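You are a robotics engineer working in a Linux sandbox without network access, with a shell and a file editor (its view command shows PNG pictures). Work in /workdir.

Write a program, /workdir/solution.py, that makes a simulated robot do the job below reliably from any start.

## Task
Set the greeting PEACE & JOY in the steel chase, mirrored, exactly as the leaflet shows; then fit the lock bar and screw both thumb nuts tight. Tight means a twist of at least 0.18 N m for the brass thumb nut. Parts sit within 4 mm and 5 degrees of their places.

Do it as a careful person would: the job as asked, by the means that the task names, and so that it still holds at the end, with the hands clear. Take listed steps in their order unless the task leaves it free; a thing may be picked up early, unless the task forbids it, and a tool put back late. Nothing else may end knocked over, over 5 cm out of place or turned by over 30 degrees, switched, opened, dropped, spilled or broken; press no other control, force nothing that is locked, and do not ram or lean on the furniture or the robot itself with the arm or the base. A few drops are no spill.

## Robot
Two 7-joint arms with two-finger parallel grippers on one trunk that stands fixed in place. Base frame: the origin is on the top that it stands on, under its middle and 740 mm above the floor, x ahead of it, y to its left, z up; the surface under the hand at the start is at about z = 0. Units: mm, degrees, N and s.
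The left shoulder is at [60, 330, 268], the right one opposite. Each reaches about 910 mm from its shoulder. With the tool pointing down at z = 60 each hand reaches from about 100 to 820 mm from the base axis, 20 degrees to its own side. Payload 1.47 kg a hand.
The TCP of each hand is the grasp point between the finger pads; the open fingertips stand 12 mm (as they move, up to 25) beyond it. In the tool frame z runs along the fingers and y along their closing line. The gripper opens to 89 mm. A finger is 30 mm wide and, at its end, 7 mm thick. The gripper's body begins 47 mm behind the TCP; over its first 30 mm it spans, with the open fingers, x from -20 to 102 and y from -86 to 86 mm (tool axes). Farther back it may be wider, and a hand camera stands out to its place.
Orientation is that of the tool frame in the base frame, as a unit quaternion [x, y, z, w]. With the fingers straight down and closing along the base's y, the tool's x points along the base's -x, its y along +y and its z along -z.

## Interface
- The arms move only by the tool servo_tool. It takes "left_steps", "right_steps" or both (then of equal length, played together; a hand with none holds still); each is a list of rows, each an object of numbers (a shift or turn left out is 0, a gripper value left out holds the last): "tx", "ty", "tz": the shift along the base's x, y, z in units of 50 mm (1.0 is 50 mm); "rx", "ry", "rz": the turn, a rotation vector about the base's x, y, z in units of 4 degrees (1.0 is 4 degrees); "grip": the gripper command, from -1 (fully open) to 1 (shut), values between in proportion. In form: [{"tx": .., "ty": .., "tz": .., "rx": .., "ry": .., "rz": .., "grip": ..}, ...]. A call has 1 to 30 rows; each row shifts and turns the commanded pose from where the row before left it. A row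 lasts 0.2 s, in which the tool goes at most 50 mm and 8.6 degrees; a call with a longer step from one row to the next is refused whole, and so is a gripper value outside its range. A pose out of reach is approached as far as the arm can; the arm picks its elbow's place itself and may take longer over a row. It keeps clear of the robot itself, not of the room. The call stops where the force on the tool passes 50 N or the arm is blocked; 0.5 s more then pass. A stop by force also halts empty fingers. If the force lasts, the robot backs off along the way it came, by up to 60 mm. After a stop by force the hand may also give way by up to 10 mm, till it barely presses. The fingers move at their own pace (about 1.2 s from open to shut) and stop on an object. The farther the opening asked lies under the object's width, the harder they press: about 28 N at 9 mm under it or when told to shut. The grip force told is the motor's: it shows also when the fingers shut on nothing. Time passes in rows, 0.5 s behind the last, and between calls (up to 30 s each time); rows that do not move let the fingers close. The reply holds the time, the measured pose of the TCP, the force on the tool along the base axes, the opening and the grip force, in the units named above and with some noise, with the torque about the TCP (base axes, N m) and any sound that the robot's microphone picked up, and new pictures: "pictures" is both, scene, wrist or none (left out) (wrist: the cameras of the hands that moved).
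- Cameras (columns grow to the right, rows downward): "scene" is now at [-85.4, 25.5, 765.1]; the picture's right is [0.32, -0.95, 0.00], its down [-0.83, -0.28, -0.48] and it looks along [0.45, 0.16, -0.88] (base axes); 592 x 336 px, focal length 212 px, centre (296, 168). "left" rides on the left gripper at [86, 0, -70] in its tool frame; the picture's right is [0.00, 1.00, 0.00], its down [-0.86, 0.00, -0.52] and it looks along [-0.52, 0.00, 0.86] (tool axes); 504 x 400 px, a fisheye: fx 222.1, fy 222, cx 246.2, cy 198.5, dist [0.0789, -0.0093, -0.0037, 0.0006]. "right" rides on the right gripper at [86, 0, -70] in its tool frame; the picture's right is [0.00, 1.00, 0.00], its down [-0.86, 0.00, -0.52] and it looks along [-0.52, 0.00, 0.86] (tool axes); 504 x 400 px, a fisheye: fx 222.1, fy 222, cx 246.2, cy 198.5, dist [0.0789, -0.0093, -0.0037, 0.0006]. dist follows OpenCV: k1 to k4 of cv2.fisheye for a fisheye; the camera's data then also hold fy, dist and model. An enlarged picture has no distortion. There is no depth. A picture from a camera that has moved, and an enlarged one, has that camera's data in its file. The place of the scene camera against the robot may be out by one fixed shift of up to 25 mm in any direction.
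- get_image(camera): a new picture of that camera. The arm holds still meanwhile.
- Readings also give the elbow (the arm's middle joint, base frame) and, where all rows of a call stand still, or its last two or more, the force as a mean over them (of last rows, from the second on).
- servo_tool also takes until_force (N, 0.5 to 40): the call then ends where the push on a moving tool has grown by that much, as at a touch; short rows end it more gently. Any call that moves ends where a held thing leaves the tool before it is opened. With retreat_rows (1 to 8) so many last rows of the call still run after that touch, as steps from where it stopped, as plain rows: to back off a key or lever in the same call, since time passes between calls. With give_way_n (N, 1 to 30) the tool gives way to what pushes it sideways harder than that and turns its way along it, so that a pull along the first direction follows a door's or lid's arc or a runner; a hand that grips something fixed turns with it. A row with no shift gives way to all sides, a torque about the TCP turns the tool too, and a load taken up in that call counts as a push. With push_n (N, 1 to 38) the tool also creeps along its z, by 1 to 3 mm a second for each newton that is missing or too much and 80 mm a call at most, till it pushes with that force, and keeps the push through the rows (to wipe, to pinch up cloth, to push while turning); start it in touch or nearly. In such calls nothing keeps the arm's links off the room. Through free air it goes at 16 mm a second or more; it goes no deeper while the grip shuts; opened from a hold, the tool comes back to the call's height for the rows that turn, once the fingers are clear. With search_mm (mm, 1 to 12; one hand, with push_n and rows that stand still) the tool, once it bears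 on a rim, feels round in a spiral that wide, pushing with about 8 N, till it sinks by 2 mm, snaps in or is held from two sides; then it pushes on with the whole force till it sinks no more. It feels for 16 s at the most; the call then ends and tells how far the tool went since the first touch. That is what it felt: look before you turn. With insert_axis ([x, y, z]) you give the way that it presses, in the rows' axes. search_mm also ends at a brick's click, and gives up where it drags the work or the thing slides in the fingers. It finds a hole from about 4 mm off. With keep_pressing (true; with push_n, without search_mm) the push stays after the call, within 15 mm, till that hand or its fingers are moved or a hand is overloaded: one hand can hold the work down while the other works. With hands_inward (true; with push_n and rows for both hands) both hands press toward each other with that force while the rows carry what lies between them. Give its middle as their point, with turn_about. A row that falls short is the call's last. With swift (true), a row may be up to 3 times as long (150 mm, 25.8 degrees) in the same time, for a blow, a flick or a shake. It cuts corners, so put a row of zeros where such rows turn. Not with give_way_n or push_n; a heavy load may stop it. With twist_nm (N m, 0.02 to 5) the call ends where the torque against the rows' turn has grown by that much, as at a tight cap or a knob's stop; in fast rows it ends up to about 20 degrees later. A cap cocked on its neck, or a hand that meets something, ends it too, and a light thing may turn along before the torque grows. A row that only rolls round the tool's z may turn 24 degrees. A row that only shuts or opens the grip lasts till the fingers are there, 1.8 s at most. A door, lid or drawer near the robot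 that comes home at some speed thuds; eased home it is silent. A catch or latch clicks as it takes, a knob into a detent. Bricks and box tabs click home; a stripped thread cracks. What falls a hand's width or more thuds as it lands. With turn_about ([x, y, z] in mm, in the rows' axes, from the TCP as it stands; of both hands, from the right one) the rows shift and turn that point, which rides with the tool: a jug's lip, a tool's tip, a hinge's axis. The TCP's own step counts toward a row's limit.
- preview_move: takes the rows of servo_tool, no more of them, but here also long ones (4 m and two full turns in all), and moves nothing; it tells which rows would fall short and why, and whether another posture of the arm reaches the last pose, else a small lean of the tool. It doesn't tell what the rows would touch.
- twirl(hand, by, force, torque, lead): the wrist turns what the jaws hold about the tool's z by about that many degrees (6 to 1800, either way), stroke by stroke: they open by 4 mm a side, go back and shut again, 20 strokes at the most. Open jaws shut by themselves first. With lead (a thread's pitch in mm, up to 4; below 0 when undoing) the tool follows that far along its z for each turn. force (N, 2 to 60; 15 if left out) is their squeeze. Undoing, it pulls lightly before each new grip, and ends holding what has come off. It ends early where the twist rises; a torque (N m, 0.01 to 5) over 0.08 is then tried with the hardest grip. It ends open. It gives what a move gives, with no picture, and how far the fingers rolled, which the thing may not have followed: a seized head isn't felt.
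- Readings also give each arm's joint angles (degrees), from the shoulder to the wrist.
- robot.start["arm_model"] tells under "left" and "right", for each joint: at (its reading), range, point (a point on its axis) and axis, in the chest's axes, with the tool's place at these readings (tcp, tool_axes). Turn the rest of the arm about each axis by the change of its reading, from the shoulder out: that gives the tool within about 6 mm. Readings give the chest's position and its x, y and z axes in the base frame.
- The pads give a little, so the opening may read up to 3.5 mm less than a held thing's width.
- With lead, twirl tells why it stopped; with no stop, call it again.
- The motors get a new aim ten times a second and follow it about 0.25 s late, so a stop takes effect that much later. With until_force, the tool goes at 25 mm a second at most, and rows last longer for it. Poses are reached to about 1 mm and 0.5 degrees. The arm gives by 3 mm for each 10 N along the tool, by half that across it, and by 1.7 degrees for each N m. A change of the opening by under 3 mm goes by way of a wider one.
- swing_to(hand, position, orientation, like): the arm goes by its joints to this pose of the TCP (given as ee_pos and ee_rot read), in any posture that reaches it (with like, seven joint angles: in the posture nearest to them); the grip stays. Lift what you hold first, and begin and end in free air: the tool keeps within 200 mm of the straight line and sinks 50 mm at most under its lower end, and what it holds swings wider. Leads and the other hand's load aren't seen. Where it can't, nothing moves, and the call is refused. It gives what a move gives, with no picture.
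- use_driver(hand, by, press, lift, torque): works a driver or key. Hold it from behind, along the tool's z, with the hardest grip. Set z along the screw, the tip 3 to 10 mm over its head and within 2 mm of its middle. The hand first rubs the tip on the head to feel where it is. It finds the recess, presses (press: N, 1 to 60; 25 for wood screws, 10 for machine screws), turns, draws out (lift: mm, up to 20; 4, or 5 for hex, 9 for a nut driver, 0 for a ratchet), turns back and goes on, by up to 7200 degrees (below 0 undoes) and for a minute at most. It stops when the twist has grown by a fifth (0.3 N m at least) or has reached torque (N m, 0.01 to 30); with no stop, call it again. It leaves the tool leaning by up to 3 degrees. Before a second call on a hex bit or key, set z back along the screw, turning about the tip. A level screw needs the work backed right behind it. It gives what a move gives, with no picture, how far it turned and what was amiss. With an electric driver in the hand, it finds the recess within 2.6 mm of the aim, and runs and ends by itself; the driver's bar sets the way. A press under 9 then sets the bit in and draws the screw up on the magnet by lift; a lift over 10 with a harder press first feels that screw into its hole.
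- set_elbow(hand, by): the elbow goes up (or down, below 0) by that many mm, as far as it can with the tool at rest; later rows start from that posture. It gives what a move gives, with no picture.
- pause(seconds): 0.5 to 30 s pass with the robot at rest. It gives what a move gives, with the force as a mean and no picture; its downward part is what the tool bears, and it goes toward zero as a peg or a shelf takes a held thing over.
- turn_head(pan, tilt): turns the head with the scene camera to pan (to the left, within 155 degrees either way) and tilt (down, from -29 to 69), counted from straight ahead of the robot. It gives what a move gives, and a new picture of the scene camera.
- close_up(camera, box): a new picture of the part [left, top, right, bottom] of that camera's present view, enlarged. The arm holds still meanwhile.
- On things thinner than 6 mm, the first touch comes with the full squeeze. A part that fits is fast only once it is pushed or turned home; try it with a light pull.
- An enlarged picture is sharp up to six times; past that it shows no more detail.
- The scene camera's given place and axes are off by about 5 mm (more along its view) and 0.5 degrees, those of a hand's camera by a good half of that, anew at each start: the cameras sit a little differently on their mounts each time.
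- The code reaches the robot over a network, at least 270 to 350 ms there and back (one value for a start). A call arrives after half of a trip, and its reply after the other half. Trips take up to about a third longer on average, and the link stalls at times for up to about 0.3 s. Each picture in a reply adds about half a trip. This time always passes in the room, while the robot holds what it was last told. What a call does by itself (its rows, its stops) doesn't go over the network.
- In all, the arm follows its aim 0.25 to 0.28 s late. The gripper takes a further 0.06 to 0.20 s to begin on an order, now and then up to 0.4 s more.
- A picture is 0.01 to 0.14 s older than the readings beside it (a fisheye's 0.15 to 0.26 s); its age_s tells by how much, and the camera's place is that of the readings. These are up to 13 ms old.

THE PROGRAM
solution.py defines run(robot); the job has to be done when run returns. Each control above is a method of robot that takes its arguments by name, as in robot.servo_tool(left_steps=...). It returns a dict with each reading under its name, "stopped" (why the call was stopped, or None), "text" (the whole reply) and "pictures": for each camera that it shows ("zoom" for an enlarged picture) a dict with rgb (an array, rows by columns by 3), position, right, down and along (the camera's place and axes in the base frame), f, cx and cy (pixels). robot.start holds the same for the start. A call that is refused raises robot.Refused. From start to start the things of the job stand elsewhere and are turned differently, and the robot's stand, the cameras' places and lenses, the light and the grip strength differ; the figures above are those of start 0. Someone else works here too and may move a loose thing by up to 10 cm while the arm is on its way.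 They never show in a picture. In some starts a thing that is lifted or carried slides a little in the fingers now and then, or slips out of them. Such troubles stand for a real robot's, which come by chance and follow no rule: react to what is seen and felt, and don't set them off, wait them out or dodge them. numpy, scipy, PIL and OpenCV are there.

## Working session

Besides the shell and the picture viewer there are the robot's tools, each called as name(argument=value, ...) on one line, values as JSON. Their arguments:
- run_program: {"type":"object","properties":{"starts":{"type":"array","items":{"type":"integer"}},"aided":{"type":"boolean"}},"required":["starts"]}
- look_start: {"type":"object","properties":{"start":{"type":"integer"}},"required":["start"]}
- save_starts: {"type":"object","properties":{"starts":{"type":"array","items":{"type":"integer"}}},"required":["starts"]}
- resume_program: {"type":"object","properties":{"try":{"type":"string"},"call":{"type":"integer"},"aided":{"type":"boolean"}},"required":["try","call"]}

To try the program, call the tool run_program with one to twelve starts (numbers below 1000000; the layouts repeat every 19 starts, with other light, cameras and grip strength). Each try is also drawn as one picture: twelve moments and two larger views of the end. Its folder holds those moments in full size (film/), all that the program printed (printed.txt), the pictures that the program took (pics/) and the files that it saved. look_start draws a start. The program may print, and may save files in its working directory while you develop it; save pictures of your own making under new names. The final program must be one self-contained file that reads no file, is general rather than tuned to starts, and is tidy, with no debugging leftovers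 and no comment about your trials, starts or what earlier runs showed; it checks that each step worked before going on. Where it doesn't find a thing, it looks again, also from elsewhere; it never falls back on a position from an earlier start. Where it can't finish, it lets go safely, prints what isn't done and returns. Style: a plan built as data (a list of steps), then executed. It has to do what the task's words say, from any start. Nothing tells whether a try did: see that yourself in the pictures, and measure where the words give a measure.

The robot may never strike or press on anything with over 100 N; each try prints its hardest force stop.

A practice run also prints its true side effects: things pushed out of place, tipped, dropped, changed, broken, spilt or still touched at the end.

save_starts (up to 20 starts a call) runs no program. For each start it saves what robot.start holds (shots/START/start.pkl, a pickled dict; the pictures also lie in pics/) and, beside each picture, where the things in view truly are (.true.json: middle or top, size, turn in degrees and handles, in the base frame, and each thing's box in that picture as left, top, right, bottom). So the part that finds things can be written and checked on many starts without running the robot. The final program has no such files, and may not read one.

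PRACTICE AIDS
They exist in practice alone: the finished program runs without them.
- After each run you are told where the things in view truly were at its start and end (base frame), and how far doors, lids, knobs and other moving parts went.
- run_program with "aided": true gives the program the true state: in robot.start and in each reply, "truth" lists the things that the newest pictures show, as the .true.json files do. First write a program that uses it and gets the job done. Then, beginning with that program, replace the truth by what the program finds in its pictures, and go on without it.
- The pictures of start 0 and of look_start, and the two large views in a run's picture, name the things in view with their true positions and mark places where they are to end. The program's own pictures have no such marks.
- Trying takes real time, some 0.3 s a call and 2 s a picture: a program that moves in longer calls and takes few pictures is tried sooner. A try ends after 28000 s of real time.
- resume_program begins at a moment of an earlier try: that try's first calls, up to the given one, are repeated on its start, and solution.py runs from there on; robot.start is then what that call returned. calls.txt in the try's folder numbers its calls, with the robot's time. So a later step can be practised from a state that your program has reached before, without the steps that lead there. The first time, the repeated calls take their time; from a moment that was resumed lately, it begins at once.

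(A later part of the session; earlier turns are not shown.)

```bash
cd /workdir/dev/src; cat 10_head.py 2*.py
```

```text
"""Set PEACE & JOY in the steel chase, fit the lock bar and tighten both thumb nuts.

The job is the list of steps that build_plan() returns; run() executes it. Lengths are in mm,
angles in degrees, and a pose is a 4 x 4 matrix in the base frame. A part's own frame has its
origin in the middle of its foot, x along the line of type, y toward the glyph's top and z up.
"""
from collections import Counter
from dataclasses import dataclass, replace
from functools import lru_cache
from itertools import islice, product
from typing import Callable

import cv2
import numpy as np
from scipy.ndimage import gaussian_filter1d
from scipy.spatial.transform import Rotation

# ---------------------------------------------------------------------------------------------
# The kit
# ---------------------------------------------------------------------------------------------

# The leaflet's two lines, each from the chase's closed end, and their channels' middles.
LINES = (
    ("star", "E", "C", "A", "E", "P", "star"),
    ("spacer", "tree", "Y", "O", "J", "&", "spacer"),
)
LINE_Y = (28.5, -28.5)
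WIDTHS = {"P": 25, "E": 23, "A": 33, "C": 27, "&": 35, "J": 19, "O": 31, "Y": 29,
          "star": 30, "tree": 26, "spacer": 25}
BLOCK_LENGTH, BLOCK_HEIGHT, GLYPH_TOP = 36.0, 20.0, 23.0
BED_Z, RAIL_Z, STUD_Z = 8.0, 18.0, 32.0
WALL_X, RAIL_END_X, STUD_X = -105.0, 86.0, 101.7
STUD_Y = (40.0, -40.0)
BAR_SIZE = (28.0, 124.0, 12.0)
NUT_SIZE = (26.0, 26.0, 24.0)
BAR_TOP, THREAD_Z = BED_Z + BAR_SIZE[2], 26.0   # a nut rests at THREAD_Z till it is turned
LEAFLET_WIDTH, LEAFLET_LENGTH, LEAFLET_SLOPE = 420.0, 297.0, 60.0


def home_x(line, index):
    """Where the middle of a block belongs along the chase."""
    widths = [WIDTHS[kind] for kind in LINES[line]]
    return WALL_X + sum(widths[:index]) + widths[index] / 2


def leeway(line, index):
    """How far short of home a block may stay and still leave room to put the next one in."""
    kind, *following = LINES[line][index:]
    if not following:
        return 0.0
    return RAIL_END_X + 4 - WIDTHS[following[0]] - WIDTHS[kind] / 2 - home_x(line, index)



# ---------------------------------------------------------------------------------------------
# Geometry
# ---------------------------------------------------------------------------------------------

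def frame(x=0.0, y=0.0, z=0.0, yaw=0.0, pitch=0.0, roll=0.0):
    """The pose at (x, y, z), turned about z, then about its own y, then about its own x."""
    pose = np.eye(4)
    pose[:3, :3] = Rotation.from_euler("ZYX", [yaw, pitch, roll], degrees=True).as_matrix()
    pose[:3, 3] = x, y, z
    return pose


def nudge(delta):
    """The pose given by a shift and a rotation vector."""
    pose = np.eye(4)
    pose[:3, :3] = cv2.Rodrigues(np.radians(delta[3:6]))[0]
    pose[:3, 3] = delta[:3]
    return pose


def shifted(pose, by):
    """The pose moved along the base axes."""
    moved = pose.copy()
    moved[:3, 3] += by
    return moved


def inverse(pose):
    return np.linalg.inv(pose)


def transform(pose, points):
    return np.asarray(points, float) @ pose[:3, :3].T + pose[:3, 3]


def wrapped(angle, period=360.0):
    return (angle + period / 2) % period - period / 2


def heading(vector):
    return float(np.degrees(np.arctan2(vector[1], vector[0])))


def yaw_of(pose):
    return heading(pose[:, 0])


def lean_of(pose):
    """The angle between a pose's z axis and straight up."""
    return float(np.degrees(np.arccos(np.clip(pose[2, 2], -1, 1))))


def turn_between(start, end):
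    """The rotation vector about the base axes that takes one pose's axes to the other's."""
    return Rotation.from_matrix(end[:3, :3] @ start[:3, :3].T).as_rotvec(degrees=True)


def apart(first, second):
    """The level distance between two poses."""
    return float(np.linalg.norm(first[:2, 3] - second[:2, 3]))


def unit(vectors):
    return vectors / (np.linalg.norm(vectors, axis=-1, keepdims=True) + 1e-12)


class Box:
    """A box between two corners of a frame."""

    def __init__(self, pose, low, high):
        self.pose, self.low, self.high = pose, np.array(low, float), np.array(high, float)
        self.into = inverse(pose)

    def at(self, pose):
        return Box(pose @ self.pose, self.low, self.high)

    def distance(self, points):
        """Signed distances of points from the box."""
        local = transform(self.into, points)
        over = np.maximum(self.low - local, local - self.high)
        return np.linalg.norm(np.maximum(over, 0), axis=-1) + np.minimum(over.max(axis=-1), 0)

    def crossing(self, eye, points, margin=0.0):
        """At what share of the way from the eye to each point the box, grown by margin, begins."""
        start = transform(self.into, eye)
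        along = transform(self.into, points) - start + 1e-9
        first, second = (self.low - margin - start) / along, (self.high + margin - start) / along
        enter = np.minimum(first, second).max(axis=-1)
        leave = np.maximum(first, second).min(axis=-1)
        return np.where((enter < leave) & (leave > 0), enter, np.inf)

    def hides(self, eye, points, margin):
        return self.crossing(eye, points, margin) < 1


# A box standing on each of its six faces, upright first, and the 24 turns that keep it square.
FACES_DOWN = [frame(), frame(pitch=90), frame(pitch=-90), frame(roll=90), frame(roll=-90),
              frame(roll=180)]
SQUARE_TURNS = [frame(yaw=yaw) @ face for face in FACES_DOWN for yaw in range(0, 360, 90)]


def fingertip(opening):
    """How far the fingertips stand beyond the TCP; they swing on 55 mm links."""
    return float(np.sqrt(55.0 ** 2 - (opening / 2 - 9.5) ** 2) - 29.8)


def finger_boxes(opening):
    """Each finger's plate and the rib on its back, in the tool frame."""
    tip, inner = fingertip(opening), opening / 2
    return [box for side in (frame(), frame(yaw=180)) for box in (
        Box(side, (-15.5, inner, tip - 60), (15.5, inner + 7, tip)),
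        Box(side, (-10, inner + 7, tip - 60), (10, inner + 15, tip - 8)))]
```

```bash
cd /workdir/dev/src; head -c 600 15_glyphs.py; echo; cat 30_shapes.py 40_vision.py
```

```text
# Outlines of the raised, mirrored glyphs in tenths of a millimetre: the rim, then any holes.
GLYPHS = {
    "P": (
        "-65,137 -84,123 -99,98 -103,47 -96,15 -83,-6 -59,-23 -34,-30 14,-31 17,-34 17,-124 "
        "-19,-132 -22,-146 5,-149 100,-147 101,-134 77,-128 73,-120 74,125 79,130 103,135 103,149 "
        "-18,149",
        "-13,125 17,124 18,16 15,-6 -8,-6 -25,0 -37,12 -44,30 -44,94 -37,110 -27,120",
    ),
    "E": (
        "-79,149 -80,76 -68,77 -61,124 3,127 21,123 20,18 15,14 -33,14 -40,45 -52,46 -50,-42 "
        "-40,-40 -33,-9 17,-9 20,-12 21,-123 14,-127 -69,-124 -73,-120


# ---------------------------------------------------------------------------------------------
# Shapes: the edges by which a thing shows in a picture
# ---------------------------------------------------------------------------------------------

# How a thing's colour (red, green, blue) differs from what lies around it.
YELLOWER, DARKER, REDDER, UNLIKE = (1, 0, -1), (-1, 0, 0), (0, -1, 0), (0, 0, 0)


def edge(start, end, face, other_face, contrast, spacing, crease=False):
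    """Samples of one edge, as rows of point, tangent, its two faces' normals, contrast, crease.

    An edge counts where it is part of the outline; a crease also where both faces show.
    """
    start, end = np.array(start, float), np.array(end, float)
    count = int(round(np.linalg.norm(end - start) / spacing))
    points = start + ((np.arange(count) + 0.5) / max(count, 1))[:, None] * (end - start)
    rest = np.r_[unit(end - start), face, other_face, contrast, crease]
    return np.c_[points, np.tile(rest, (count, 1))]


def prism(outline, low, high, contrast, spacing, uprights=False, crease=False):
    """The edges of an anticlockwise outline raised from low (None: only its top) to high."""
    outline = np.array(outline, float)
    following = np.roll(outline, -1, axis=0)
    sides = np.c_[unit(following - outline)[:, ::-1] * (1, -1), np.zeros(len(outline))]
    edges = []
    for start, end, side, before in zip(outline, following, sides, np.roll(sides, 1, axis=0)):
        under = (0, 0, -1) + 0.01 * side if low is None else side
        edges.append(edge([*start, high], [*end, high], (0, 0, 1), under, contrast, spacing, crease))
        if low is not None:
            edges.append(edge([*start, low], [*end, low], (0, 0, -1), side, contrast, spacing))
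        if uprights:
            edges.append(edge([*start, low], [*start, high], side, before, contrast, spacing))
    return np.vstack(edges)


def rectangle(x_low, y_low, x_high, y_high):
    return [(x_low, y_low), (x_high, y_low), (x_high, y_high), (x_low, y_high)]


def circle(radius, y=0.0, corners=16):
    angles = np.arange(corners) * 2 * np.pi / corners
    return np.c_[np.cos(angles), np.sin(angles)] * radius / np.cos(np.pi / corners) + (0, y)


def glyph_outlines(kind):
    return [np.array([corner.split(",") for corner in text.split()], float) / 10
            for text in GLYPHS[kind]]


@dataclass(eq=False)
class Shape:
    edges: np.ndarray
    size: tuple       # along x, y and z
    solids: list      # boxes that fill it
    face: float       # height of the face by which it is found from above
    period: float     # the turn after which it looks the same; 0 if it is round

    @property
    def middle(self):
        return np.array([0, 0, self.size[2] / 2])

    @property
    def core(self):
        """The middle of what can be gripped: a block without its glyph, a nut's head."""
        return (self.solids[0].low + self.solids[0].high) / 2

    def turned(self, turn):
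        """A turn made about the core, as a pose in the shape's own frame."""
        return frame(*self.core) @ turn @ frame(*-self.core)

    def seen_from(self, eye):
        """Points, tangents, outward directions and contrasts of the edges that the eye sees."""
        points, tangents, face, other_face, contrast, crease = np.split(
            self.edges, (3, 6, 9, 12, 15), axis=1)
        sight = unit(eye - points)
        shows, other_shows = (sight * face).sum(1) > 0, (sight * other_face).sum(1) > 0
        keep = (shows != other_shows) | (shows & (crease[:, 0] > 0))
        for solid in self.solids:
            keep &= ~solid.hides(eye, points, -1.0)
        return points[keep], tangents[keep], unit(face + other_face)[keep], contrast[keep]


def slab(width, length, height, contrast):
    """The edges and the solid of a slightly bevelled block."""
    x, y = width / 2 - 0.1, length / 2 - 0.1
    edges = prism(rectangle(-x, -y, x, y), 0.4, height - 0.5, contrast, 2.0, uprights=True,
                  crease=contrast == UNLIKE)
    return edges, [Box(frame(), (-x, -y, 0), (x, y, height))]


def block_shape(kind):
    width = WIDTHS[kind]
    if kind == "spacer":
        edges, solids = slab(width, BLOCK_LENGTH, BLOCK_HEIGHT, UNLIKE)
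        return Shape(edges, (width, BLOCK_LENGTH, BLOCK_HEIGHT), solids, BLOCK_HEIGHT, 180)
    edges, solids = slab(width, BLOCK_LENGTH, BLOCK_HEIGHT, YELLOWER)
    ink = REDDER if kind == "star" else DARKER
    relief = [prism(line, BLOCK_HEIGHT, GLYPH_TOP, ink, 1.8) for line in glyph_outlines(kind)]
    return Shape(np.vstack([edges, *relief]), (width, BLOCK_LENGTH, GLYPH_TOP), solids,
                 (BLOCK_HEIGHT + GLYPH_TOP) / 2, 180 if kind in ("O", "star") else 360)


def bar_shape():
    edges, solids = slab(*BAR_SIZE, UNLIKE)
    holes = [prism(circle(4.1, y), None, BAR_SIZE[2], UNLIKE, 1.5) for y in STUD_Y]
    top = edges[edges[:, 2] > BAR_SIZE[2] - 0.7]
    return Shape(np.vstack([top, *holes]), BAR_SIZE, solids, BAR_SIZE[2], 180)


def nut_shape():
    head = prism(circle(12.8, corners=40), 12.4, 23.4, YELLOWER, 2.0, uprights=True)
    neck = prism(circle(7.9, corners=28), 0.4, 11.0, YELLOWER, 2.0, uprights=True)
    solids = [Box(frame(yaw=yaw), (-12.6, -5, 11.5), (12.6, 5, 24)) for yaw in range(0, 180, 30)]
    bore = prism(circle(3.4), None, 23.6, DARKER, 1.3)
    return Shape(np.vstack([head, bore, neck[neck[:, 2] < 10.9]]), NUT_SIZE, solids, 23.4, 0)


def chase_shape():
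    wall, end = WALL_X, RAIL_END_X
    half = [(-123, -64), (end, -64), (end, -47), (wall, -47), (wall, -10), (end, -10)]
    rails = prism(half + [(x, -y) for x, y in half[::-1]], BED_Z + 0.4, RAIL_Z - 0.5, DARKER, 4.0)
    flush_with_bed = (rails[:, 2] < BED_Z + 1) & ((rails[:, 0] < -122) | (abs(rails[:, 1]) > 63))
    tag = prism(rectangle(-119, -58.3, -109, -36.3), None, RAIL_Z, YELLOWER, 1.5)
    solids = [Box(frame(), (-123, -64, 0), (123, 64, BED_Z)),
              Box(frame(), (-123, -64, 0), (wall, 64, RAIL_Z))]
    solids += [Box(frame(), (wall, low, 0), (end, high, RAIL_Z))
               for low, high in ((-64, -47), (-10, 10), (47, 64))]
    solids += [Box(frame(STUD_X, y), (-3, -3, 0), (3, 3, STUD_Z)) for y in STUD_Y]
    return Shape(np.vstack([rails[~flush_with_bed], tag]), (246, 128, STUD_Z), solids, RAIL_Z, 360)


def fingers_shape(opening):
    """The outline of both fingertips as the hand's own camera sees it, in the tool frame."""
    tip, inner, edges = fingertip(opening) - 1.8, opening / 2, []
    for side in (1, -1):
        pad, back = side * inner, side * (inner + 7.25)
        for start, end, face, other_face in (
                ((13, pad, tip), (-12, pad, tip), (0, -side, 0), (0, 0, 1)),
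                ((-14.5, pad, tip - 3), (-14.5, pad, tip - 28), (0, -side, 0), (-1, 0, 0)),
                ((15.5, back, tip), (15.5, back, tip - 12), (1, 0, 0), (0, side, 0)),
                ((15.5, back - side, tip), (15.5, back - 4 * side, tip), (1, 0, 0), (0, 0, 1))):
            edges.append(edge(start, end, face, other_face, DARKER, 0.7))
    return Shape(np.vstack(edges), (), [], 0, 360)


SHAPES = {kind: block_shape(kind) for kind in WIDTHS}
SHAPES.update(bar=bar_shape(), nut=nut_shape(), chase=chase_shape())


@dataclass(eq=False)
class Part:
    kind: str
    pose: np.ndarray

    @property
    def shape(self):
        return SHAPES[self.kind]

    @property
    def middle(self):
        return transform(self.pose, self.shape.middle)

    @property
    def stands_on_table(self):
        return lean_of(self.pose) < 5 and self.pose[2, 3] < 3

    def align_with(self, pose):
        """Of the poses in which the part looks as it does, take the one turned least from a pose."""
        yaws = (0, 180) if self.shape.period == 180 else (0,)
        rolls = (0, 180) if self.kind in ("spacer", "bar") else (0,)
        alike = [self.pose @ self.shape.turned(frame(yaw=yaw, roll=roll))
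                 for yaw, roll in product(yaws, rolls)]
        self.pose = min(alike, key=lambda same: np.linalg.norm(turn_between(same, pose)))

    def boxes(self):
        return [solid.at(self.pose) for solid in self.shape.solids]

    def corners(self):
        x, y, z = self.shape.size
        return transform(self.pose, list(product((-x / 2, x / 2), (-y / 2, y / 2), (0, z))))


# ---------------------------------------------------------------------------------------------
# Vision: measuring poses by fitting edges
# ---------------------------------------------------------------------------------------------

CAMERA_AT = (86.0, 0.0, -70.0)
CAMERA_AXES = frame(pitch=-31.11) @ frame(yaw=90)

# The ways in which a fit may move a thing: rows of shift and turn in the base's axes.
FREE = np.eye(6)
LEVEL, UPRIGHT = FREE[[0, 1, 5]], FREE[[0, 1, 2, 5]]


def tool_behind(picture):
    """The tool's pose according to a hand camera's data."""
    axes = np.array([picture["right"], picture["down"], picture["along"]]).T
    tool = frame(*picture["position"])
    tool[:3, :3] = Rotation.from_matrix(axes @ CAMERA_AXES[:3, :3].T).as_matrix()
    return tool @ inverse(frame(*CAMERA_AT))


class View:
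    """An enlarged picture of a hand camera, with the tool's pose at that moment.

    mount is that hand's correction of its camera's place; all its views share it.
    """

    def __init__(self, picture, tool, opening, mount):
        self.rgb = np.asarray(picture["rgb"], np.float32)
        self.focal, self.centre = picture["f"], np.array([picture["cx"], picture["cy"]])
        self.tool, self.opening, self.mount = tool, opening, mount
        self.fingers = [box.at(self.tool) for box in finger_boxes(opening)]

    def camera(self):
        return self.tool @ shifted(nudge(self.mount), CAMERA_AT) @ CAMERA_AXES

    def project(self, points):
        local = transform(inverse(self.camera()), points)
        return self.centre + self.focal * local[..., :2] / np.maximum(local[..., 2:], 1.0)

    def shows(self, points, hiders):
        """Which points lie inside the picture and behind none of the boxes."""
        pixels, eye = self.project(points), self.camera()[:3, 3]
        shown = ((pixels > 3) & (pixels < np.array(self.rgb.shape[1::-1]) - 4)).all(axis=-1)
        for box in hiders:
            shown[shown] = ~box.hides(eye, points[shown], 0.8)
        return shown

    def colours(self, pixels, blur=0.0):
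        image = cv2.GaussianBlur(self.rgb, (0, 0), blur) if blur > 0.4 else self.rgb
        return cv2.remap(image, pixels.astype(np.float32), None, cv2.INTER_LINEAR,
                         borderMode=cv2.BORDER_REPLICATE)

    def scale(self, point):
        """Pixels to the millimetre at a point."""
        return self.focal / max(transform(inverse(self.camera()), point)[2], 50.0)


class Match:
    """Where a view shows the edges of a shape, within reach (mm) of where a pose puts them."""

    def __init__(self, view, shape, pose, reach, hiders):
        eye = transform(inverse(pose), view.camera()[:3, 3])
        points, tangents, outward, contrast = shape.seen_from(eye)
        shown = view.shows(transform(pose, points), hiders)
        self.view, self.points = view, points[shown]
        self.is_telling = shown.sum() > np.clip(0.1 * len(shown), 15, 60)
        self.scale = view.scale(pose[:3, 3])
        self.normals = self.found = np.zeros((0, 2))
        self.strength = np.zeros(0)
        if shown.any():
            pixels = view.project(transform(pose, self.points))
            along = unit(view.project(transform(pose, self.points + tangents[shown])) - pixels)
            outside = view.project(transform(pose, self.points + outward[shown])) - pixels
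            normals = along[:, ::-1] * (1, -1)
            self.normals = normals * np.sign((normals * outside).sum(1))[:, None]
            self.search(pixels, along, contrast[shown], max(reach * self.scale, 2.5))

    def search(self, pixels, along, contrast, reach):
        offsets = np.arange(-round(2 * reach) - 5, round(2 * reach) + 6) / 2
        lines = pixels[:, None] + offsets[:, None] * self.normals[:, None]
        profile = np.mean([self.view.colours(lines + k * along[:, None]) for k in (-1, 0, 1)], 0)
        drop = -2 * gaussian_filter1d(profile, 1.6, axis=1, order=1)
        response = np.where(contrast.any(1)[:, None], (drop * contrast[:, None]).sum(2),
                            np.linalg.norm(drop, axis=2) / np.sqrt(3))
        liked = np.exp(-0.5 * (offsets / reach) ** 2)
        best, rows = (response * liked)[:, 5:-5].argmax(1) + 5, np.arange(len(pixels))
        before, peak, after = (response[rows, best + k] for k in (-1, 0, 1))
        bend = np.minimum(before - 2 * peak + after, -1e-6)
        offset = offsets[best] + 0.25 * np.clip((before - after) / bend, -2, 2)
        self.found = pixels + offset[:, None] * self.normals
        self.strength = np.clip(peak / (0.02 * profile.mean() + 0.5), 0, 1)

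    def misses(self, pose):
        """How many pixels each edge point lies from the edge found for it."""
        pixels = self.view.project(transform(pose, self.points))
        return ((pixels - self.found) * self.normals).sum(1)

    def weights(self, pose, reach):
        spread = max(0.35 * reach * self.scale, 0.6)
        return self.strength / (1 + (self.misses(pose) / spread) ** 2)

    def hits(self, pose):
        return self.strength * (abs(self.misses(pose)) < max(0.9, 0.4 * self.scale))


def improvement(misses, weights, count, stiffness, strain=0.0):
    """One weighted Gauss-Newton step for count unknowns, each held back by a spring."""
    now = misses(np.zeros(count))
    slopes = np.column_stack([(misses(step) - now) / 0.01 for step in 0.01 * np.eye(count)])
    normal = slopes.T @ (slopes * weights[:, None]) + np.eye(count) * stiffness
    return -np.linalg.solve(normal, slopes.T @ (weights * now) + stiffness * strain)


def fit(views, shape, pose, freedoms=LEVEL, reaches=(3, 2, 1.2, 1.2), hiders=()):
    """The pose that best puts a shape's edges on those seen, and the share of edges that agree."""

    def changed(step):
        middle = transform(pose, shape.middle)
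        return shifted(nudge(step @ freedoms) @ shifted(pose, -middle), middle)

    def misses(step):
        trial = changed(step)
        return np.concatenate([match.misses(trial) for match in matches])

    for reach in reaches:
        matches = [Match(view, shape, pose, reach, [*view.fingers, *hiders]) for view in views]
        matches = [match for match in matches if match.is_telling]
        if not matches:
            return pose, 0.0
        views = [match.view for match in matches]
        for _ in range(2):
            weights = np.concatenate([match.weights(pose, reach) for match in matches])
            pose = changed(improvement(misses, weights, len(freedoms), 0.3))
    return pose, float(np.concatenate([match.hits(pose) for match in matches]).mean())


def best_fit(views, shape, guesses, freedoms):
    """The best of the fits from several first guesses; a convincing one ends the search."""
    best = None, -1.0
    for guess in guesses:
        best = max(best, fit(views, shape, guess, freedoms), key=lambda found: found[1])
        if best[1] > 0.85:
            break
    return best


def fit_held(view, load):
    """The pose in the tool frame of a part that may have slid or swung between the pads."""
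    freedoms = np.kron(np.eye(2), view.tool[:3, :3].T)[[0, 1, 2, 4, 5]]
    pinch = frame(z=fingertip(view.opening) - 5)
    guesses = (view.tool @ pinch @ frame(x, 0, z, pitch=pitch) @ inverse(pinch) @ load.pose
               for z, x, pitch in product((0, 4), (0, 4, -4, 8, -8), (0, 4, -4, 9, -9, 15, -15)))
    pose, agreement = best_fit([view], load.shape, guesses, freedoms)
    return inverse(view.tool) @ pose, agreement


def calibrate(finger_view, chase_views=(), chase=None):
    """Correct a camera's mount till its fingers and the chase show where they are; True if so."""
    mount, fingers = finger_view.mount, fingers_shape(finger_view.opening)
    chase = frame() if chase is None else chase

    def poses(step):
        return [finger_view.tool] + [chase @ frame(*step[6:8], 0, step[8])] * len(chase_views)

    def misses(step):
        mount[:] += step[:6]
        result = np.concatenate([match.misses(pose) for match, pose in zip(matches, poses(step))])
        mount[:] -= step[:6]
        return result

    turn_stiffness = 30.0 if chase_views else 1e5
    stiffness = np.repeat([0.3, turn_stiffness, 0.3], 3)
    for reach in (3, 2, 1.2, 1.2) if chase_views else (8, 6, 4, 2, 1):
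        matches = [Match(finger_view, fingers, finger_view.tool, reach, ())]
        matches += [Match(view, SHAPES["chase"], chase, reach, view.fingers) for view in chase_views]
        for _ in range(2):
            weights = [match.weights(pose, reach) for match, pose in zip(matches, poses(np.zeros(9)))]
            weights[0] = weights[0] * 0.3
            step = improvement(misses, np.concatenate(weights), 9, stiffness, np.r_[mount, 0, 0, 0])
            mount[:] += step[:6]
            chase = chase @ frame(*step[6:8], 0, step[8])
    return matches[0].hits(finger_view.tool).mean() > 0.7
```

```bash
cd /workdir/dev/src; cat 45_search.py 47_fallen.py 50_hand.py
```

```text
# ---------------------------------------------------------------------------------------------
# Vision: finding things in a plan view of the table
# ---------------------------------------------------------------------------------------------

CELL = 1.5
AGREED = 0.45   # the share of a shape's edges that must be seen where a pose puts them


class Plan:
    """Views merged on a level plane; rows run along the base's x and columns along its y."""

    def __init__(self, views, area, height, cell, feature):
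        (x_low, y_low), (x_high, y_high) = area
        grid = np.meshgrid(np.arange(x_low, x_high, cell), np.arange(y_low, y_high, cell),
                           [height], indexing="ij")
        self.points, self.cell = np.concatenate(grid, axis=2), cell
        total, weight = 0.0, 1e-9
        for view in views:
            sight = self.points - view.camera()[:3, 3]
            shown = view.shows(self.points, view.fingers).astype(np.uint8)
            shown = cv2.erode(shown, np.ones((5, 5), np.uint8))
            trust = (shown * unit(sight)[..., 2] ** 12)[..., None]
            blur = 0.4 * cell * view.focal / abs(sight[0, 0, 2])
            total = total + trust * feature(view.colours(view.project(self.points), blur), view)
            weight = weight + trust
        self.image = (total / weight).astype(np.float32)
        self.seen = weight[..., 0] > 1e-6

    def correlate(self, template):
        pad = len(template) // 2
        padded = np.pad(self.image, ((pad, pad), (pad, pad), (0, 0)))
        return cv2.matchTemplate(padded, template, cv2.TM_CCORR)

    def peaks(self, score, least, spacing, most):
        """The cells of the highest scores, at least spacing apart."""
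        score, cells = score.copy(), []
        while len(cells) < most and score.max() > least:
            cell = np.unravel_index(score.argmax(), score.shape)
            score[np.linalg.norm(self.points - self.points[cell], axis=2) < spacing] = -np.inf
            cells.append(cell)
        return cells


def slopes_of(colours):
    """The change of log colour from cell to cell along x and along y."""
    image = cv2.GaussianBlur(np.log(colours + 12), (0, 0), 0.6)
    return cv2.Sobel(image, -1, 0, 1) / 8, cv2.Sobel(image, -1, 1, 0) / 8


def edge_feature(colours, view):
    """Edges as vectors of twice their direction, so that either polarity counts alike."""
    dx, dy = slopes_of(colours)
    doubled = np.dstack([(dx * dx - dy * dy).mean(2), (2 * dx * dy).mean(2)])
    return doubled / (np.linalg.norm(doubled, axis=2, keepdims=True) + 0.02 ** 2)


def rise_feature(colours, view):
    """Edges as vectors toward their brighter side."""
    rise = np.dstack([slope.mean(2) for slope in slopes_of(colours)])
    return rise / (np.linalg.norm(rise, axis=2, keepdims=True) + 0.03)


def ink_feature(colours, view):
    """Lightness in which every glyph is dark on its wood, and warmth against the grey table."""
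    grey = np.median(view.rgb[::8, ::8].reshape(-1, 3), axis=0)
    red, green, blue = np.moveaxis((colours + 4) / (grey + 4), 2, 0)
    return np.dstack([np.minimum(0.8 * red, green), (red - blue) / (red + green + blue)])


def outline_template(shape, yaw, cell):
    """The edge_feature of a shape's top face, scaled so that a perfect match scores one."""
    top = shape.edges[abs(shape.edges[:, 2] - shape.face) < 0.7]
    turn = frame(yaw=yaw)
    half = int(np.hypot(*shape.size[:2]) / 2 / cell) + 2
    cells = np.round(transform(turn, top[:, :3])[:, :2] / cell).astype(int) + half
    x, y, _ = transform(turn, top[:, 3:6]).T
    template = np.zeros((2 * half + 1, 2 * half + 1, 2), np.float32)
    np.add.at(template, tuple(cells.T), np.c_[y * y - x * x, -2 * x * y] / len(top))
    return template


def find_by_outline(views, kind, area, least, allowed=True):
    """Upright things of one kind whose outline scores at least so much, the best first."""
    shape = SHAPES[kind]
    cell = 2 * CELL if kind == "chase" else CELL
    plan = Plan(views, area, shape.face, cell, edge_feature)
    yaws = np.arange(0, shape.period or 1, np.degrees(2.5 * cell / np.hypot(*shape.size[:2])))
    scores = np.array([plan.correlate(outline_template(shape, yaw, cell)) for yaw in yaws])
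    for row, column in plan.peaks(scores.max(0) * allowed, least, 22, 6):
        x, y, _ = plan.points[row, column]
        pose = frame(x, y, 0, yaws[scores[:, row, column].argmax()])
        pose, agreement = fit(views, shape, pose, reaches=(2 * cell, 2, 1.2, 1.2))
        if agreement > AGREED or kind == "chase":
            yield Part(kind, pose)


@lru_cache(maxsize=None)
def glyph_templates(cell, half):
    """Every glyph at every tenth degree: labels, patterns of zero mean and unit length, masks."""
    labels, patterns, masks, fine, size = [], [], [], 6, 2 * half + 1

    def drawn(outlines, yaw):
        canvas = np.zeros((size * fine, size * fine), np.float32)
        turned = [np.array(line) @ frame(yaw=yaw)[:2, :2].T for line in outlines]
        corners = [np.round(line[:, ::-1] * fine / cell + (size * fine - 1) / 2) for line in turned]
        cv2.fillPoly(canvas, [line.astype(np.int32) for line in corners], 1.0)
        canvas = cv2.GaussianBlur(canvas, (0, 0), 0.5 * fine)
        return cv2.resize(canvas, (size, size), interpolation=cv2.INTER_AREA).ravel()

    for kind in GLYPHS:
        x, y = WIDTHS[kind] / 2, BLOCK_LENGTH / 2
        for yaw in range(0, SHAPES[kind].period, 10):
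            mask = drawn([rectangle(-x, -y, x, y)], yaw) > 0.8
            pattern = -drawn(glyph_outlines(kind), yaw)
            labels.append((kind, yaw))
            patterns.append(unit((pattern - pattern[mask].mean()) * mask))
            masks.append(mask)
    return labels, np.array(patterns, np.float32), np.array(masks, np.float32)


def likeness(views, kind, pose):
    """The correlation of what the views show on a type block's face with its glyph."""
    x, y = np.meshgrid(np.arange(1, WIDTHS[kind] - 0.9, 0.5) - WIDTHS[kind] / 2,
                       np.arange(1, BLOCK_LENGTH - 0.9, 0.5) - BLOCK_LENGTH / 2)
    points = transform(pose, np.dstack([x, y, np.full_like(x, GLYPH_TOP)]))
    total, weight = 0.0, 1e-9
    for view in views:
        shown = view.shows(points, view.fingers)
        sight = unit(transform(inverse(pose), view.camera()[:3, 3]) - (0, 0, GLYPH_TOP))
        if shown.mean() < 0.7 or sight[2] < 0.25:
            continue
        wood = np.ones(x.shape, np.float32)
        for depth in np.linspace(0, GLYPH_TOP - BLOCK_HEIGHT, 5):
            origin = (x[0, 0], y[0, 0]) - depth * sight[:2] / sight[2]
            corners = [np.round((line - origin) * 16).astype(np.int32) for line in glyph_outlines(kind)]
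            cv2.fillPoly(wood, corners, 0.0, shift=3)
        lightness = ink_feature(view.colours(view.project(points)), view)[..., 0][shown]
        expected = cv2.GaussianBlur(wood, (0, 0), 1.0)[shown]
        total += sight[2] ** 8 * unit(lightness - lightness.mean()) @ unit(expected - expected.mean())
        weight += sight[2] ** 8
    return float(total / weight)


def find_type(views, plan, allowed):
    """The type blocks that stand face up in a plan of ink_feature."""
    half = 17
    labels, patterns, masks = glyph_templates(plan.cell, half)
    windows = np.lib.stride_tricks.sliding_window_view(
        np.pad(plan.image[..., 0], half), (2 * half + 1, 2 * half + 1))

    def scores(rows, columns):
        patches = windows[rows, columns].reshape(len(rows), -1)
        spread = patches ** 2 @ masks.T - (patches @ masks.T) ** 2 / masks.sum(1)
        return patches @ patterns.T / np.sqrt(np.maximum(spread, 0) + 0.5)

    best = np.zeros(allowed.shape, np.float32)
    cells = np.argwhere(allowed)
    for first in range(0, len(cells), 4000):
        rows, columns = cells[first:first + 4000].T
        best[rows, columns] = scores(rows, columns).max(1)
    blocks = []
    for row, column in plan.peaks(best, 0.6, 10, 40):
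        kind, yaw = labels[scores([row], [column]).argmax()]
        pose = frame(*plan.points[row, column, :2], 0, yaw)
        if all(apart(pose, block.pose) > 18 for block in blocks):
            pose, agreement = fit(views, SHAPES[kind], pose)
            if agreement > AGREED and likeness(views, kind, pose) > 0.55:
                blocks.append(Part(kind, pose))
    return blocks


def bore_shade(views, nut):
    """How light the middle of a nut's head is against the ring round it; a knob has no bore."""
    rings = np.array([np.c_[circle(radius), np.full(16, NUT_SIZE[2] - 1)] for radius in (1, 7)])
    points = transform(nut.pose, rings)
    shades = [view.colours(view.project(points))[..., 0] for view in views
              if view.shows(points, view.fingers).all()]
    return min((bore.mean() / np.percentile(ring, 20) for bore, ring in shades), default=1.0)


def find_parts(views, area, taken):
    """The kit's parts that stand upright on the table within an area, outside the boxes taken."""
    plan = Plan(views, area, SHAPES["E"].face, CELL, ink_feature)
    warmth = cv2.blur(plan.image[..., 1], (13, 13))
    wooden = cv2.blur((plan.image[..., 1] > 0.1).astype(np.float32), (21, 21)) > 0.2
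    feet = plan.points * (1, 1, 0) + (0, 0, 7)

    def free(parts):
        boxes = [*taken, *(box for part in parts for box in part.boxes())]
        return np.all([plan.seen, *(box.distance(feet) > 6 for box in boxes)], axis=0)

    parts = list(find_by_outline(views, "bar", area, 0.75, free([])))
    brass = find_by_outline(views, "nut", area, 0.75, free(parts) & (warmth > 0.2))
    parts += [nut for nut in brass if bore_shade(views, nut) < 0.75]
    parts += find_type(views, plan, free(parts) & wooden)
    parts += find_by_outline(views, "spacer", area, 0.58, free(parts) & (warmth < 0.02))
    return parts


def find_warm_spots(views, area, taken):
    """Where something of the colour of wood or brass lies outside the boxes taken."""
    plan = Plan(views, area, 12.0, 2 * CELL, ink_feature)
    warm = cv2.blur((plan.image[..., 1] > 0.1).astype(np.float32), (7, 7))
    free = np.all([plan.seen, *(box.distance(plan.points) > 12 for box in taken)], axis=0)
    return [plan.points[cell] for cell in plan.peaks(warm * free, 0.5, 50, 3)]


def find_leaflet(views, area):
    """The pose of the middle of the leaflet's foot, x pointing behind it; None if not seen."""
    cell = 4.0
    plan = Plan(views, area, 0.0, cell, rise_feature)
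    half = int(LEAFLET_WIDTH / 2 / cell) + 1
    foot = np.outer(np.arange(1 - half, half), (0, 1, 0))
    best, pose = 0.35, None
    for yaw in np.arange(-30, 30.1, 1.0):
        turn = frame(yaw=yaw)
        template = np.zeros((2 * half + 1, 2 * half + 1, 2), np.float32)
        cells = np.round(transform(turn, foot)[:, :2]).astype(int) + half
        np.add.at(template, tuple(cells.T), turn[:2, 0] / len(foot))
        score = plan.correlate(template)
        for peak in plan.peaks(score, best, 1, 1):
            best, pose = score[peak], frame(*plan.points[peak], yaw)
    return pose


# ---------------------------------------------------------------------------------------------
# Vision: finding a fallen part, however it lies
# ---------------------------------------------------------------------------------------------

class Ground:
    """The heights of the known things round a point, on a grid of one millimetre."""

    def __init__(self, boxes, point, half=200):
        self.corner, sky = point[:2] - half, 1e5
        grid = np.dstack([*np.indices((2 * half, 2 * half)), np.zeros((2 * half, 2 * half))])
        tops = [box.crossing((*point[:2], sky), grid + (*self.corner, 0)) for box in boxes]
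        heights = sky * (1 - np.minimum(np.min(tops, axis=0), 1))
        self.heights = cv2.erode(heights.astype(np.float32), np.ones((4, 4), np.uint8))

    def gaps(self, shape, poses):
        """How far a shape in each of the poses would have to sink to lie on the ground."""
        x, y, z = np.moveaxis(poses[:, :3, :3] @ hull(shape).T + poses[:, :3, 3:], 1, 0)
        rows, columns = (np.clip(value - low, 0, len(self.heights) - 1).astype(int)
                         for value, low in zip((x, y), self.corner))
        return (z - self.heights[rows, columns]).min(axis=1)


@lru_cache(maxsize=None)
def hull(shape):
    """Points all over a shape's surface."""
    if not shape.period:
        rings = ((8, 0), (13, 12), (13, 24), (4, 24))
        return np.float32([(*corner, z) for radius, z in rings for corner in circle(radius, 0, 12)])
    body = shape.solids[0]
    steps = [np.linspace(low, high, int((high - low) / 11) + 2) for low, high in zip(body.low, body.high)]
    points = np.array(list(product(*steps)))
    relief = shape.edges[shape.edges[:, 2] > body.high[2] + 1, :3][::8]
    return np.float32([*points[body.distance(points) > -0.1], *relief])


class Evidence:
    """A view prepared for judging many poses of a part at once."""

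    def __init__(self, view, boxes, point):
        self.view, self.scale = view, view.scale(point)
        rows, columns = np.indices(view.rgb.shape[:2])[:, ::2, ::2]
        rays = np.dstack([(np.dstack([columns, rows]) - view.centre) / view.focal, np.ones(rows.shape)])
        eye, sights = view.camera()[:3, 3], transform(view.camera(), rays)
        depth = np.min([box.crossing(eye, sights) for box in (*boxes, *view.fingers)], axis=0)
        self.depth = cv2.resize(np.float32(np.minimum(depth, 1e4)), view.rgb.shape[1::-1],
                                interpolation=cv2.INTER_NEAREST)
        self.edges = edge_feature(cv2.GaussianBlur(view.rgb, (0, 0), 0.8), view)
        self.warm = np.float32(cv2.blur(ink_feature(view.rgb, view)[..., 1], (3, 3)) > 0.1)

    @lru_cache(maxsize=3)
    def maps(self, blur):
        edges = cv2.GaussianBlur(self.edges, (0, 0), blur * self.scale) * blur * self.scale
        edges /= np.maximum(np.linalg.norm(edges, axis=2, keepdims=True), 0.9)
        return np.float32(np.dstack([edges, self.depth]))

    def votes(self, kind, poses, blur):
        """For each pose, how many points of the outline are borne out and how many should show."""
        shape = SHAPES[kind]
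        edges = shape.edges[shape.edges[:, 2] < shape.solids[0].high[2] - 0.45]
        edges = np.float32(edges[::max(len(edges) // 60, 1) if shape.period else 3])
        points, tangents, *faces = np.split(edges[:, :12], 4, axis=1)
        poses = np.float32(inverse(self.view.camera())) @ poses
        turns, places = poses[:, :3, :3], poses[:, :3, 3:]
        eyes = -(turns * places).sum(axis=1)
        shows, other_shows = (eyes @ face.T > (face * points).sum(axis=1) for face in faces)

        def sampled(image, where):
            x, y, z = np.moveaxis(turns @ np.float32(where).T + places, 1, 0)
            pixels = [np.float32(middle + self.view.focal * value / z)
                      for middle, value in zip(self.view.centre.tolist(), (x, y))]
            return cv2.remap(image, *pixels, cv2.INTER_NEAREST), x / z, y / z, z

        seen, x, y, z = sampled(self.maps(blur), points)
        warm = sampled(self.warm, shape.core + 0.8 * (points - shape.core))[0]
        across, down, ahead = np.moveaxis(turns @ tangents.T, 1, 0)
        across, down = across - x * ahead, down - y * ahead
        borne = seen[..., 0] * (across ** 2 - down ** 2) - seen[..., 1] * 2 * across * down
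        borne /= across ** 2 + down ** 2 + 1e-6
        borne -= 0.5 * (warm if kind in ("spacer", "bar") else 1 - warm)
        outline = (shows != other_shows) & (z < seen[..., 2] + 2)
        return np.array([(borne * outline).sum(axis=1), outline.sum(axis=1)])


def likely_poses(evidence, ground, kind, point, spread):
    """Distinct poses in which a part could lie near a point, the best borne out first.

    Many are drawn at random; round after round the best of them are kept and scattered less.
    """
    shape, random = SHAPES[kind], np.random.default_rng()

    def scattered(poses, count, shift, tilt, yaw):
        poses = np.float32(poses)[random.integers(len(poses), size=count)]
        cores = poses[:, :3, :3] @ shape.core + poses[:, :3, 3]
        tilts = random.normal(size=(count, 3)) * (tilt, tilt, 0) * (random.random((count, 1)) < 0.7)
        yaws = random.normal(size=(count, 1)) * (0, 0, yaw)
        for turns in (tilts, yaws):
            poses[:, :3, :3] = Rotation.from_rotvec(turns, degrees=True).as_matrix() @ poses[:, :3, :3]
        poses[:, :3, 3] = cores + shift * random.normal(size=(count, 3)) - poses[:, :3, :3] @ shape.core
        poses[:, 2, 3] -= ground.gaps(shape, poses)
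        return poses

    def best_distinct(batches, blur, most):
        votes = np.hstack([sum(view.votes(kind, batch, blur) for view in evidence) for batch in batches])
        poses = np.vstack(batches)[np.argsort(-votes[0] / (votes[1] + 20))[:10000]]
        axes = poses[:, :3, :3] * np.sqrt(shape.size)
        marks = np.c_[poses[:, :3, :3] @ shape.core + poses[:, :3, 3],
                      (axes @ axes.transpose(0, 2, 1)).reshape(-1, 9)]
        left, kept = np.ones(len(poses), bool), []
        while left.any() and len(kept) < most:
            kept.append(left.argmax())
            left &= np.linalg.norm(marks - marks[kept[-1]], axis=1) > 4
        return poses[kept]

    poses = [frame(*point) @ face @ frame(*-shape.core) for face in FACES_DOWN]
    for batches, scatter, blur, most in ((20, (spread, 22, 180), 2.2, 500), (6, (3, 9, 9), 1.4, 120),
                                         (3, (1.5, 5, 5), 0.8, 30), (1, (0.8, 2.5, 2.5), 0.6, 8)):
        poses = best_distinct([scattered(poses, 20000, *scatter) for _ in range(batches)], blur, most)
    return np.float64(poses)


def find_fallen(views, kind, point, spread, boxes):
    """The pose of a part that lies in any way on the table or on the boxes; None if not seen."""
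    shape, ground = SHAPES[kind], Ground(boxes, point)
    evidence = [Evidence(view, boxes, point) for view in views]
    sides = shape.solids[0].high - shape.solids[0].low
    alike = [shape.turned(turn) for turn in SQUARE_TURNS
             if kind in GLYPHS and np.allclose(abs(turn[:3, :3]) @ sides, sides, atol=5.5)]
    best, found = AGREED, None
    for guess, turn in product(likely_poses(evidence, ground, kind, point, spread), alike or [frame()]):
        pose, agreement = fit(views, shape, guess @ turn, FREE, hiders=boxes)
        if agreement > best and abs(ground.gaps(shape, pose[None])[0]) < 5:
            best, found = agreement, pose
    return found


# ---------------------------------------------------------------------------------------------
# The hands
# ---------------------------------------------------------------------------------------------

DOWN = frame(pitch=180)   # fingers straight down and closing along y, camera toward -x
FULL_OPENING = 89.0
WRIST_BEHIND = 247.0
WIDE_BOX, FINGER_BOX = (150, 0, 342, 240), (170, 190, 322, 300)


class Setback(Exception):
    """Something went wrong that another attempt at the step may put right."""


@lru_cache(maxsize=None)
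def hand_outline(opening):
    """Points on the hand in the tool frame, and the room that each of them needs."""
    tip, inner = fingertip(opening), opening / 2
    groups = (
        (np.linspace(-15, 15, 7), (inner, inner + 7), (tip, tip - 8, tip - 16), 0.8),
        (np.linspace(-10, 10, 4), (inner + 14,), (tip - 9, tip - 20), 0.0),
        ((-15, 15), (inner + 17, 55 + 0.35 * opening), (-45, -75), 6.0),
        ((-30, 30), (0, 25, 51), (-50, -150), 6.0),
        ((70, 86, 102), (0, 13), (-55, -90), 6.0),
        ((-45, 0, 45), (0, 45), (-170, -230, -290), 10.0),
    )
    rows = np.array([(x, side * y, z, room) for xs, ys, zs, room in groups
                     for x, y, z, side in product(xs, ys, zs, (1, -1))])
    return rows[:, :3], rows[:, 3]


def clearances(poses, opening, boxes, load=None):
    """The room to spare between the boxes and the hand with its load, at each of the poses."""
    outline, room = hand_outline(round(opening))
    if load:
        outline, room = np.vstack([outline, load.corners()]), np.r_[room, [3.0] * 8]
    points = np.array([transform(pose, outline) for pose in poses])
    return np.min([(box.distance(points) - room).min(axis=1) for box in boxes], axis=0)


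def clearance(poses, opening, boxes, load=None):
    return clearances(poses, opening, boxes, load).min()


def backed(pose, by):
    return pose @ frame(z=-by)


def as_row(shift, turn):
    values = np.r_[shift / 50.0, turn / 4.0].tolist()
    return dict(zip(("tx", "ty", "tz", "rx", "ry", "rz"), values))


class Hand:
    """One arm with its gripper and camera; readings is shared and always holds the newest."""

    def __init__(self, robot, side, readings):
        self.robot, self.side, self.readings = robot, side, readings
        self.base = np.array(robot.start["arm_model"][side]["point"][0][:2])
        self.lens = robot.start["pictures"][side]
        self.mount = np.zeros(6)
        self.offsets = []
        self.load = None   # the part held, posed in the tool frame
        self.load_width = 0.0

    @property
    def pose(self):
        pose = frame(*self.readings[f"{self.side}_ee_pos"])
        pose[:3, :3] = Rotation.from_quat(self.readings[f"{self.side}_ee_rot"]).as_matrix()
        return pose

    @property
    def opening(self):
        return self.readings[f"{self.side}_gripper_width"]

    @property
    def is_low(self):
        return self.pose[2, 3] < 85

    def call(self, control, **arguments):
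        reply = control(**arguments)
        self.readings.update(reply)
        return reply

    def servo(self, rows, **options):
        """Play rows, however many; returns why they were stopped, or None."""
        for first in range(0, len(rows), 30):
            steps = {f"{self.side}_steps": rows[first:first + 30]}
            stopped = self.call(self.robot.servo_tool, **steps, **options)["stopped"]
            if stopped:
                return stopped
        return None

    def rows(self, poses, stride, turn_stride=8.5):
        rows = []
        for start, end in zip([self.pose, *poses], poses):
            shift, turn = end[:3, 3] - start[:3, 3], turn_between(start, end)
            count = int(max(np.linalg.norm(shift) / stride, np.linalg.norm(turn) / turn_stride)) + 1
            rows += [as_row(shift / count, turn / count)] * count
        return rows

    def check_load(self):
        if self.load and self.opening < self.load_width - 5:
            raise Setback(f"the {self.load.kind} slipped out of the fingers")

    def move(self, *poses, stride=48.0):
        """Go through the poses in free air."""
        stopped = self.servo(self.rows(poses, stride))
        self.check_load()
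        if stopped and "left the tool" in stopped and not self.load:
            stopped = self.servo(self.rows(poses, stride))
        if stopped or np.linalg.norm(self.pose[:3, 3] - poses[-1][:3, 3]) > 12:
            raise Setback(f"the {self.side} hand did not arrive: {stopped or 'out of reach'}")

    def settle(self, pose, within=0.4):
        """Take up what is left of the way to a pose."""
        for _ in range(3):
            if apart(self.pose, pose) > within or abs(self.pose[2, 3] - pose[2, 3]) > 1:
                self.move(pose, stride=10.0)

    def feel(self, pose, force=3.0, stride=2.0):
        """Go slowly toward a pose; True if something was touched on the way."""
        stopped = self.servo(self.rows([pose], stride), until_force=force)
        self.check_load()
        return bool(stopped)

    def grip(self, opening):
        self.servo([{"grip": float(np.clip(1 - 2 * opening / FULL_OPENING, -1, 1))}])

    def draw_back(self):
        """Leave the things on the table the way the fingers came."""
        if self.is_low:
            self.move(backed(self.pose, 15), shifted(backed(self.pose, 40), (0, 0, 25)), stride=25)

    def reaches(self, poses):
        """Whether the arm can go through the poses from where it is."""
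        steps = {f"{self.side}_steps": self.rows(poses, np.inf, np.inf)}
        try:
            return "fall short" not in self.robot.preview_move(**steps)["text"]
        except self.robot.Refused:
            return False

    def polar(self, pose):
        """A pose as radius, bearing, height, spin, pitch and roll about the arm's own base.

        Spin is the yaw less the bearing; the wrist can turn to any spin short of a half turn.
        """
        out = pose[:2, 3] - self.base
        yaw, pitch, roll = Rotation.from_matrix((pose @ DOWN)[:3, :3]).as_euler("ZYX", degrees=True)
        spin = wrapped(yaw - heading(out) + 180)
        return np.array([np.linalg.norm(out), heading(out), pose[2, 3], spin, pitch, roll])

    def posed(self, polar):
        radius, bearing, height, spin, pitch, roll = polar
        around = frame(*self.base, height, bearing)
        return around @ frame(radius, 0, 0, spin - 180, pitch, roll) @ DOWN

    def arc(self, corners, fineness=1.0):
        """The poses on the way through polar corners, without the first."""
        poses = []
        for start, end in zip(corners, corners[1:]):
            radius, bearing, height, spin, pitch, roll = change = end - start
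            length = np.linalg.norm([radius, np.radians(bearing) * max(start[0], end[0]), height])
            turn = np.linalg.norm([bearing + spin, pitch, roll])
            count = int(np.ceil(max(length / 44, turn / 7.9) * fineness - 1e-6))
            poses += [self.posed(start + change * (k + 1) / count) for k in range(count)]
        return poses

    def wrist(self, pose):
        return transform(pose, (0, 0, -WRIST_BEHIND))[:2] - self.base

    def wrist_radius(self, pose):
        return float(np.linalg.norm(self.wrist(pose)))

    def raise_elbow(self):
        """Bring the elbow back over the arm if it has swung out to a side."""
        x, y = unit(self.wrist(self.pose))
        if abs((self.readings[f"{self.side}_elbow"][:2] - self.base) @ (-y, x)) > 70:
            self.call(self.robot.set_elbow, hand=self.side, by=200)

    def look(self, box):
        picture = self.robot.close_up(camera=self.side, box=list(box))["pictures"]["zoom"]
        tool = tool_behind(picture)
        self.offsets.append(self.pose[:3, 3] - tool[:3, 3])
        return View(picture, shifted(tool, np.median(self.offsets, axis=0)), self.opening, self.mount)

    def look_at(self, point, radius):
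        """An enlarged picture of what lies within a radius of a point."""
        x, y, z = transform(inverse(self.pose @ frame(*CAMERA_AT) @ CAMERA_AXES), point)
        angle = np.arctan2(np.hypot(x, y), z)
        bent = angle * np.polyval([*self.lens["dist"][::-1], 1], angle ** 2)
        middle = (self.lens["cx"], self.lens["cy"]) + self.lens["f"] * bent * unit(np.array([x, y]))
        half = self.lens["f"] * np.arctan2(radius, np.linalg.norm([x, y, z]))
        middle = np.clip(middle, half, np.array(self.lens["rgb"].shape[1::-1]) - half)
        return self.look(np.r_[middle - half, middle + half].tolist())
```

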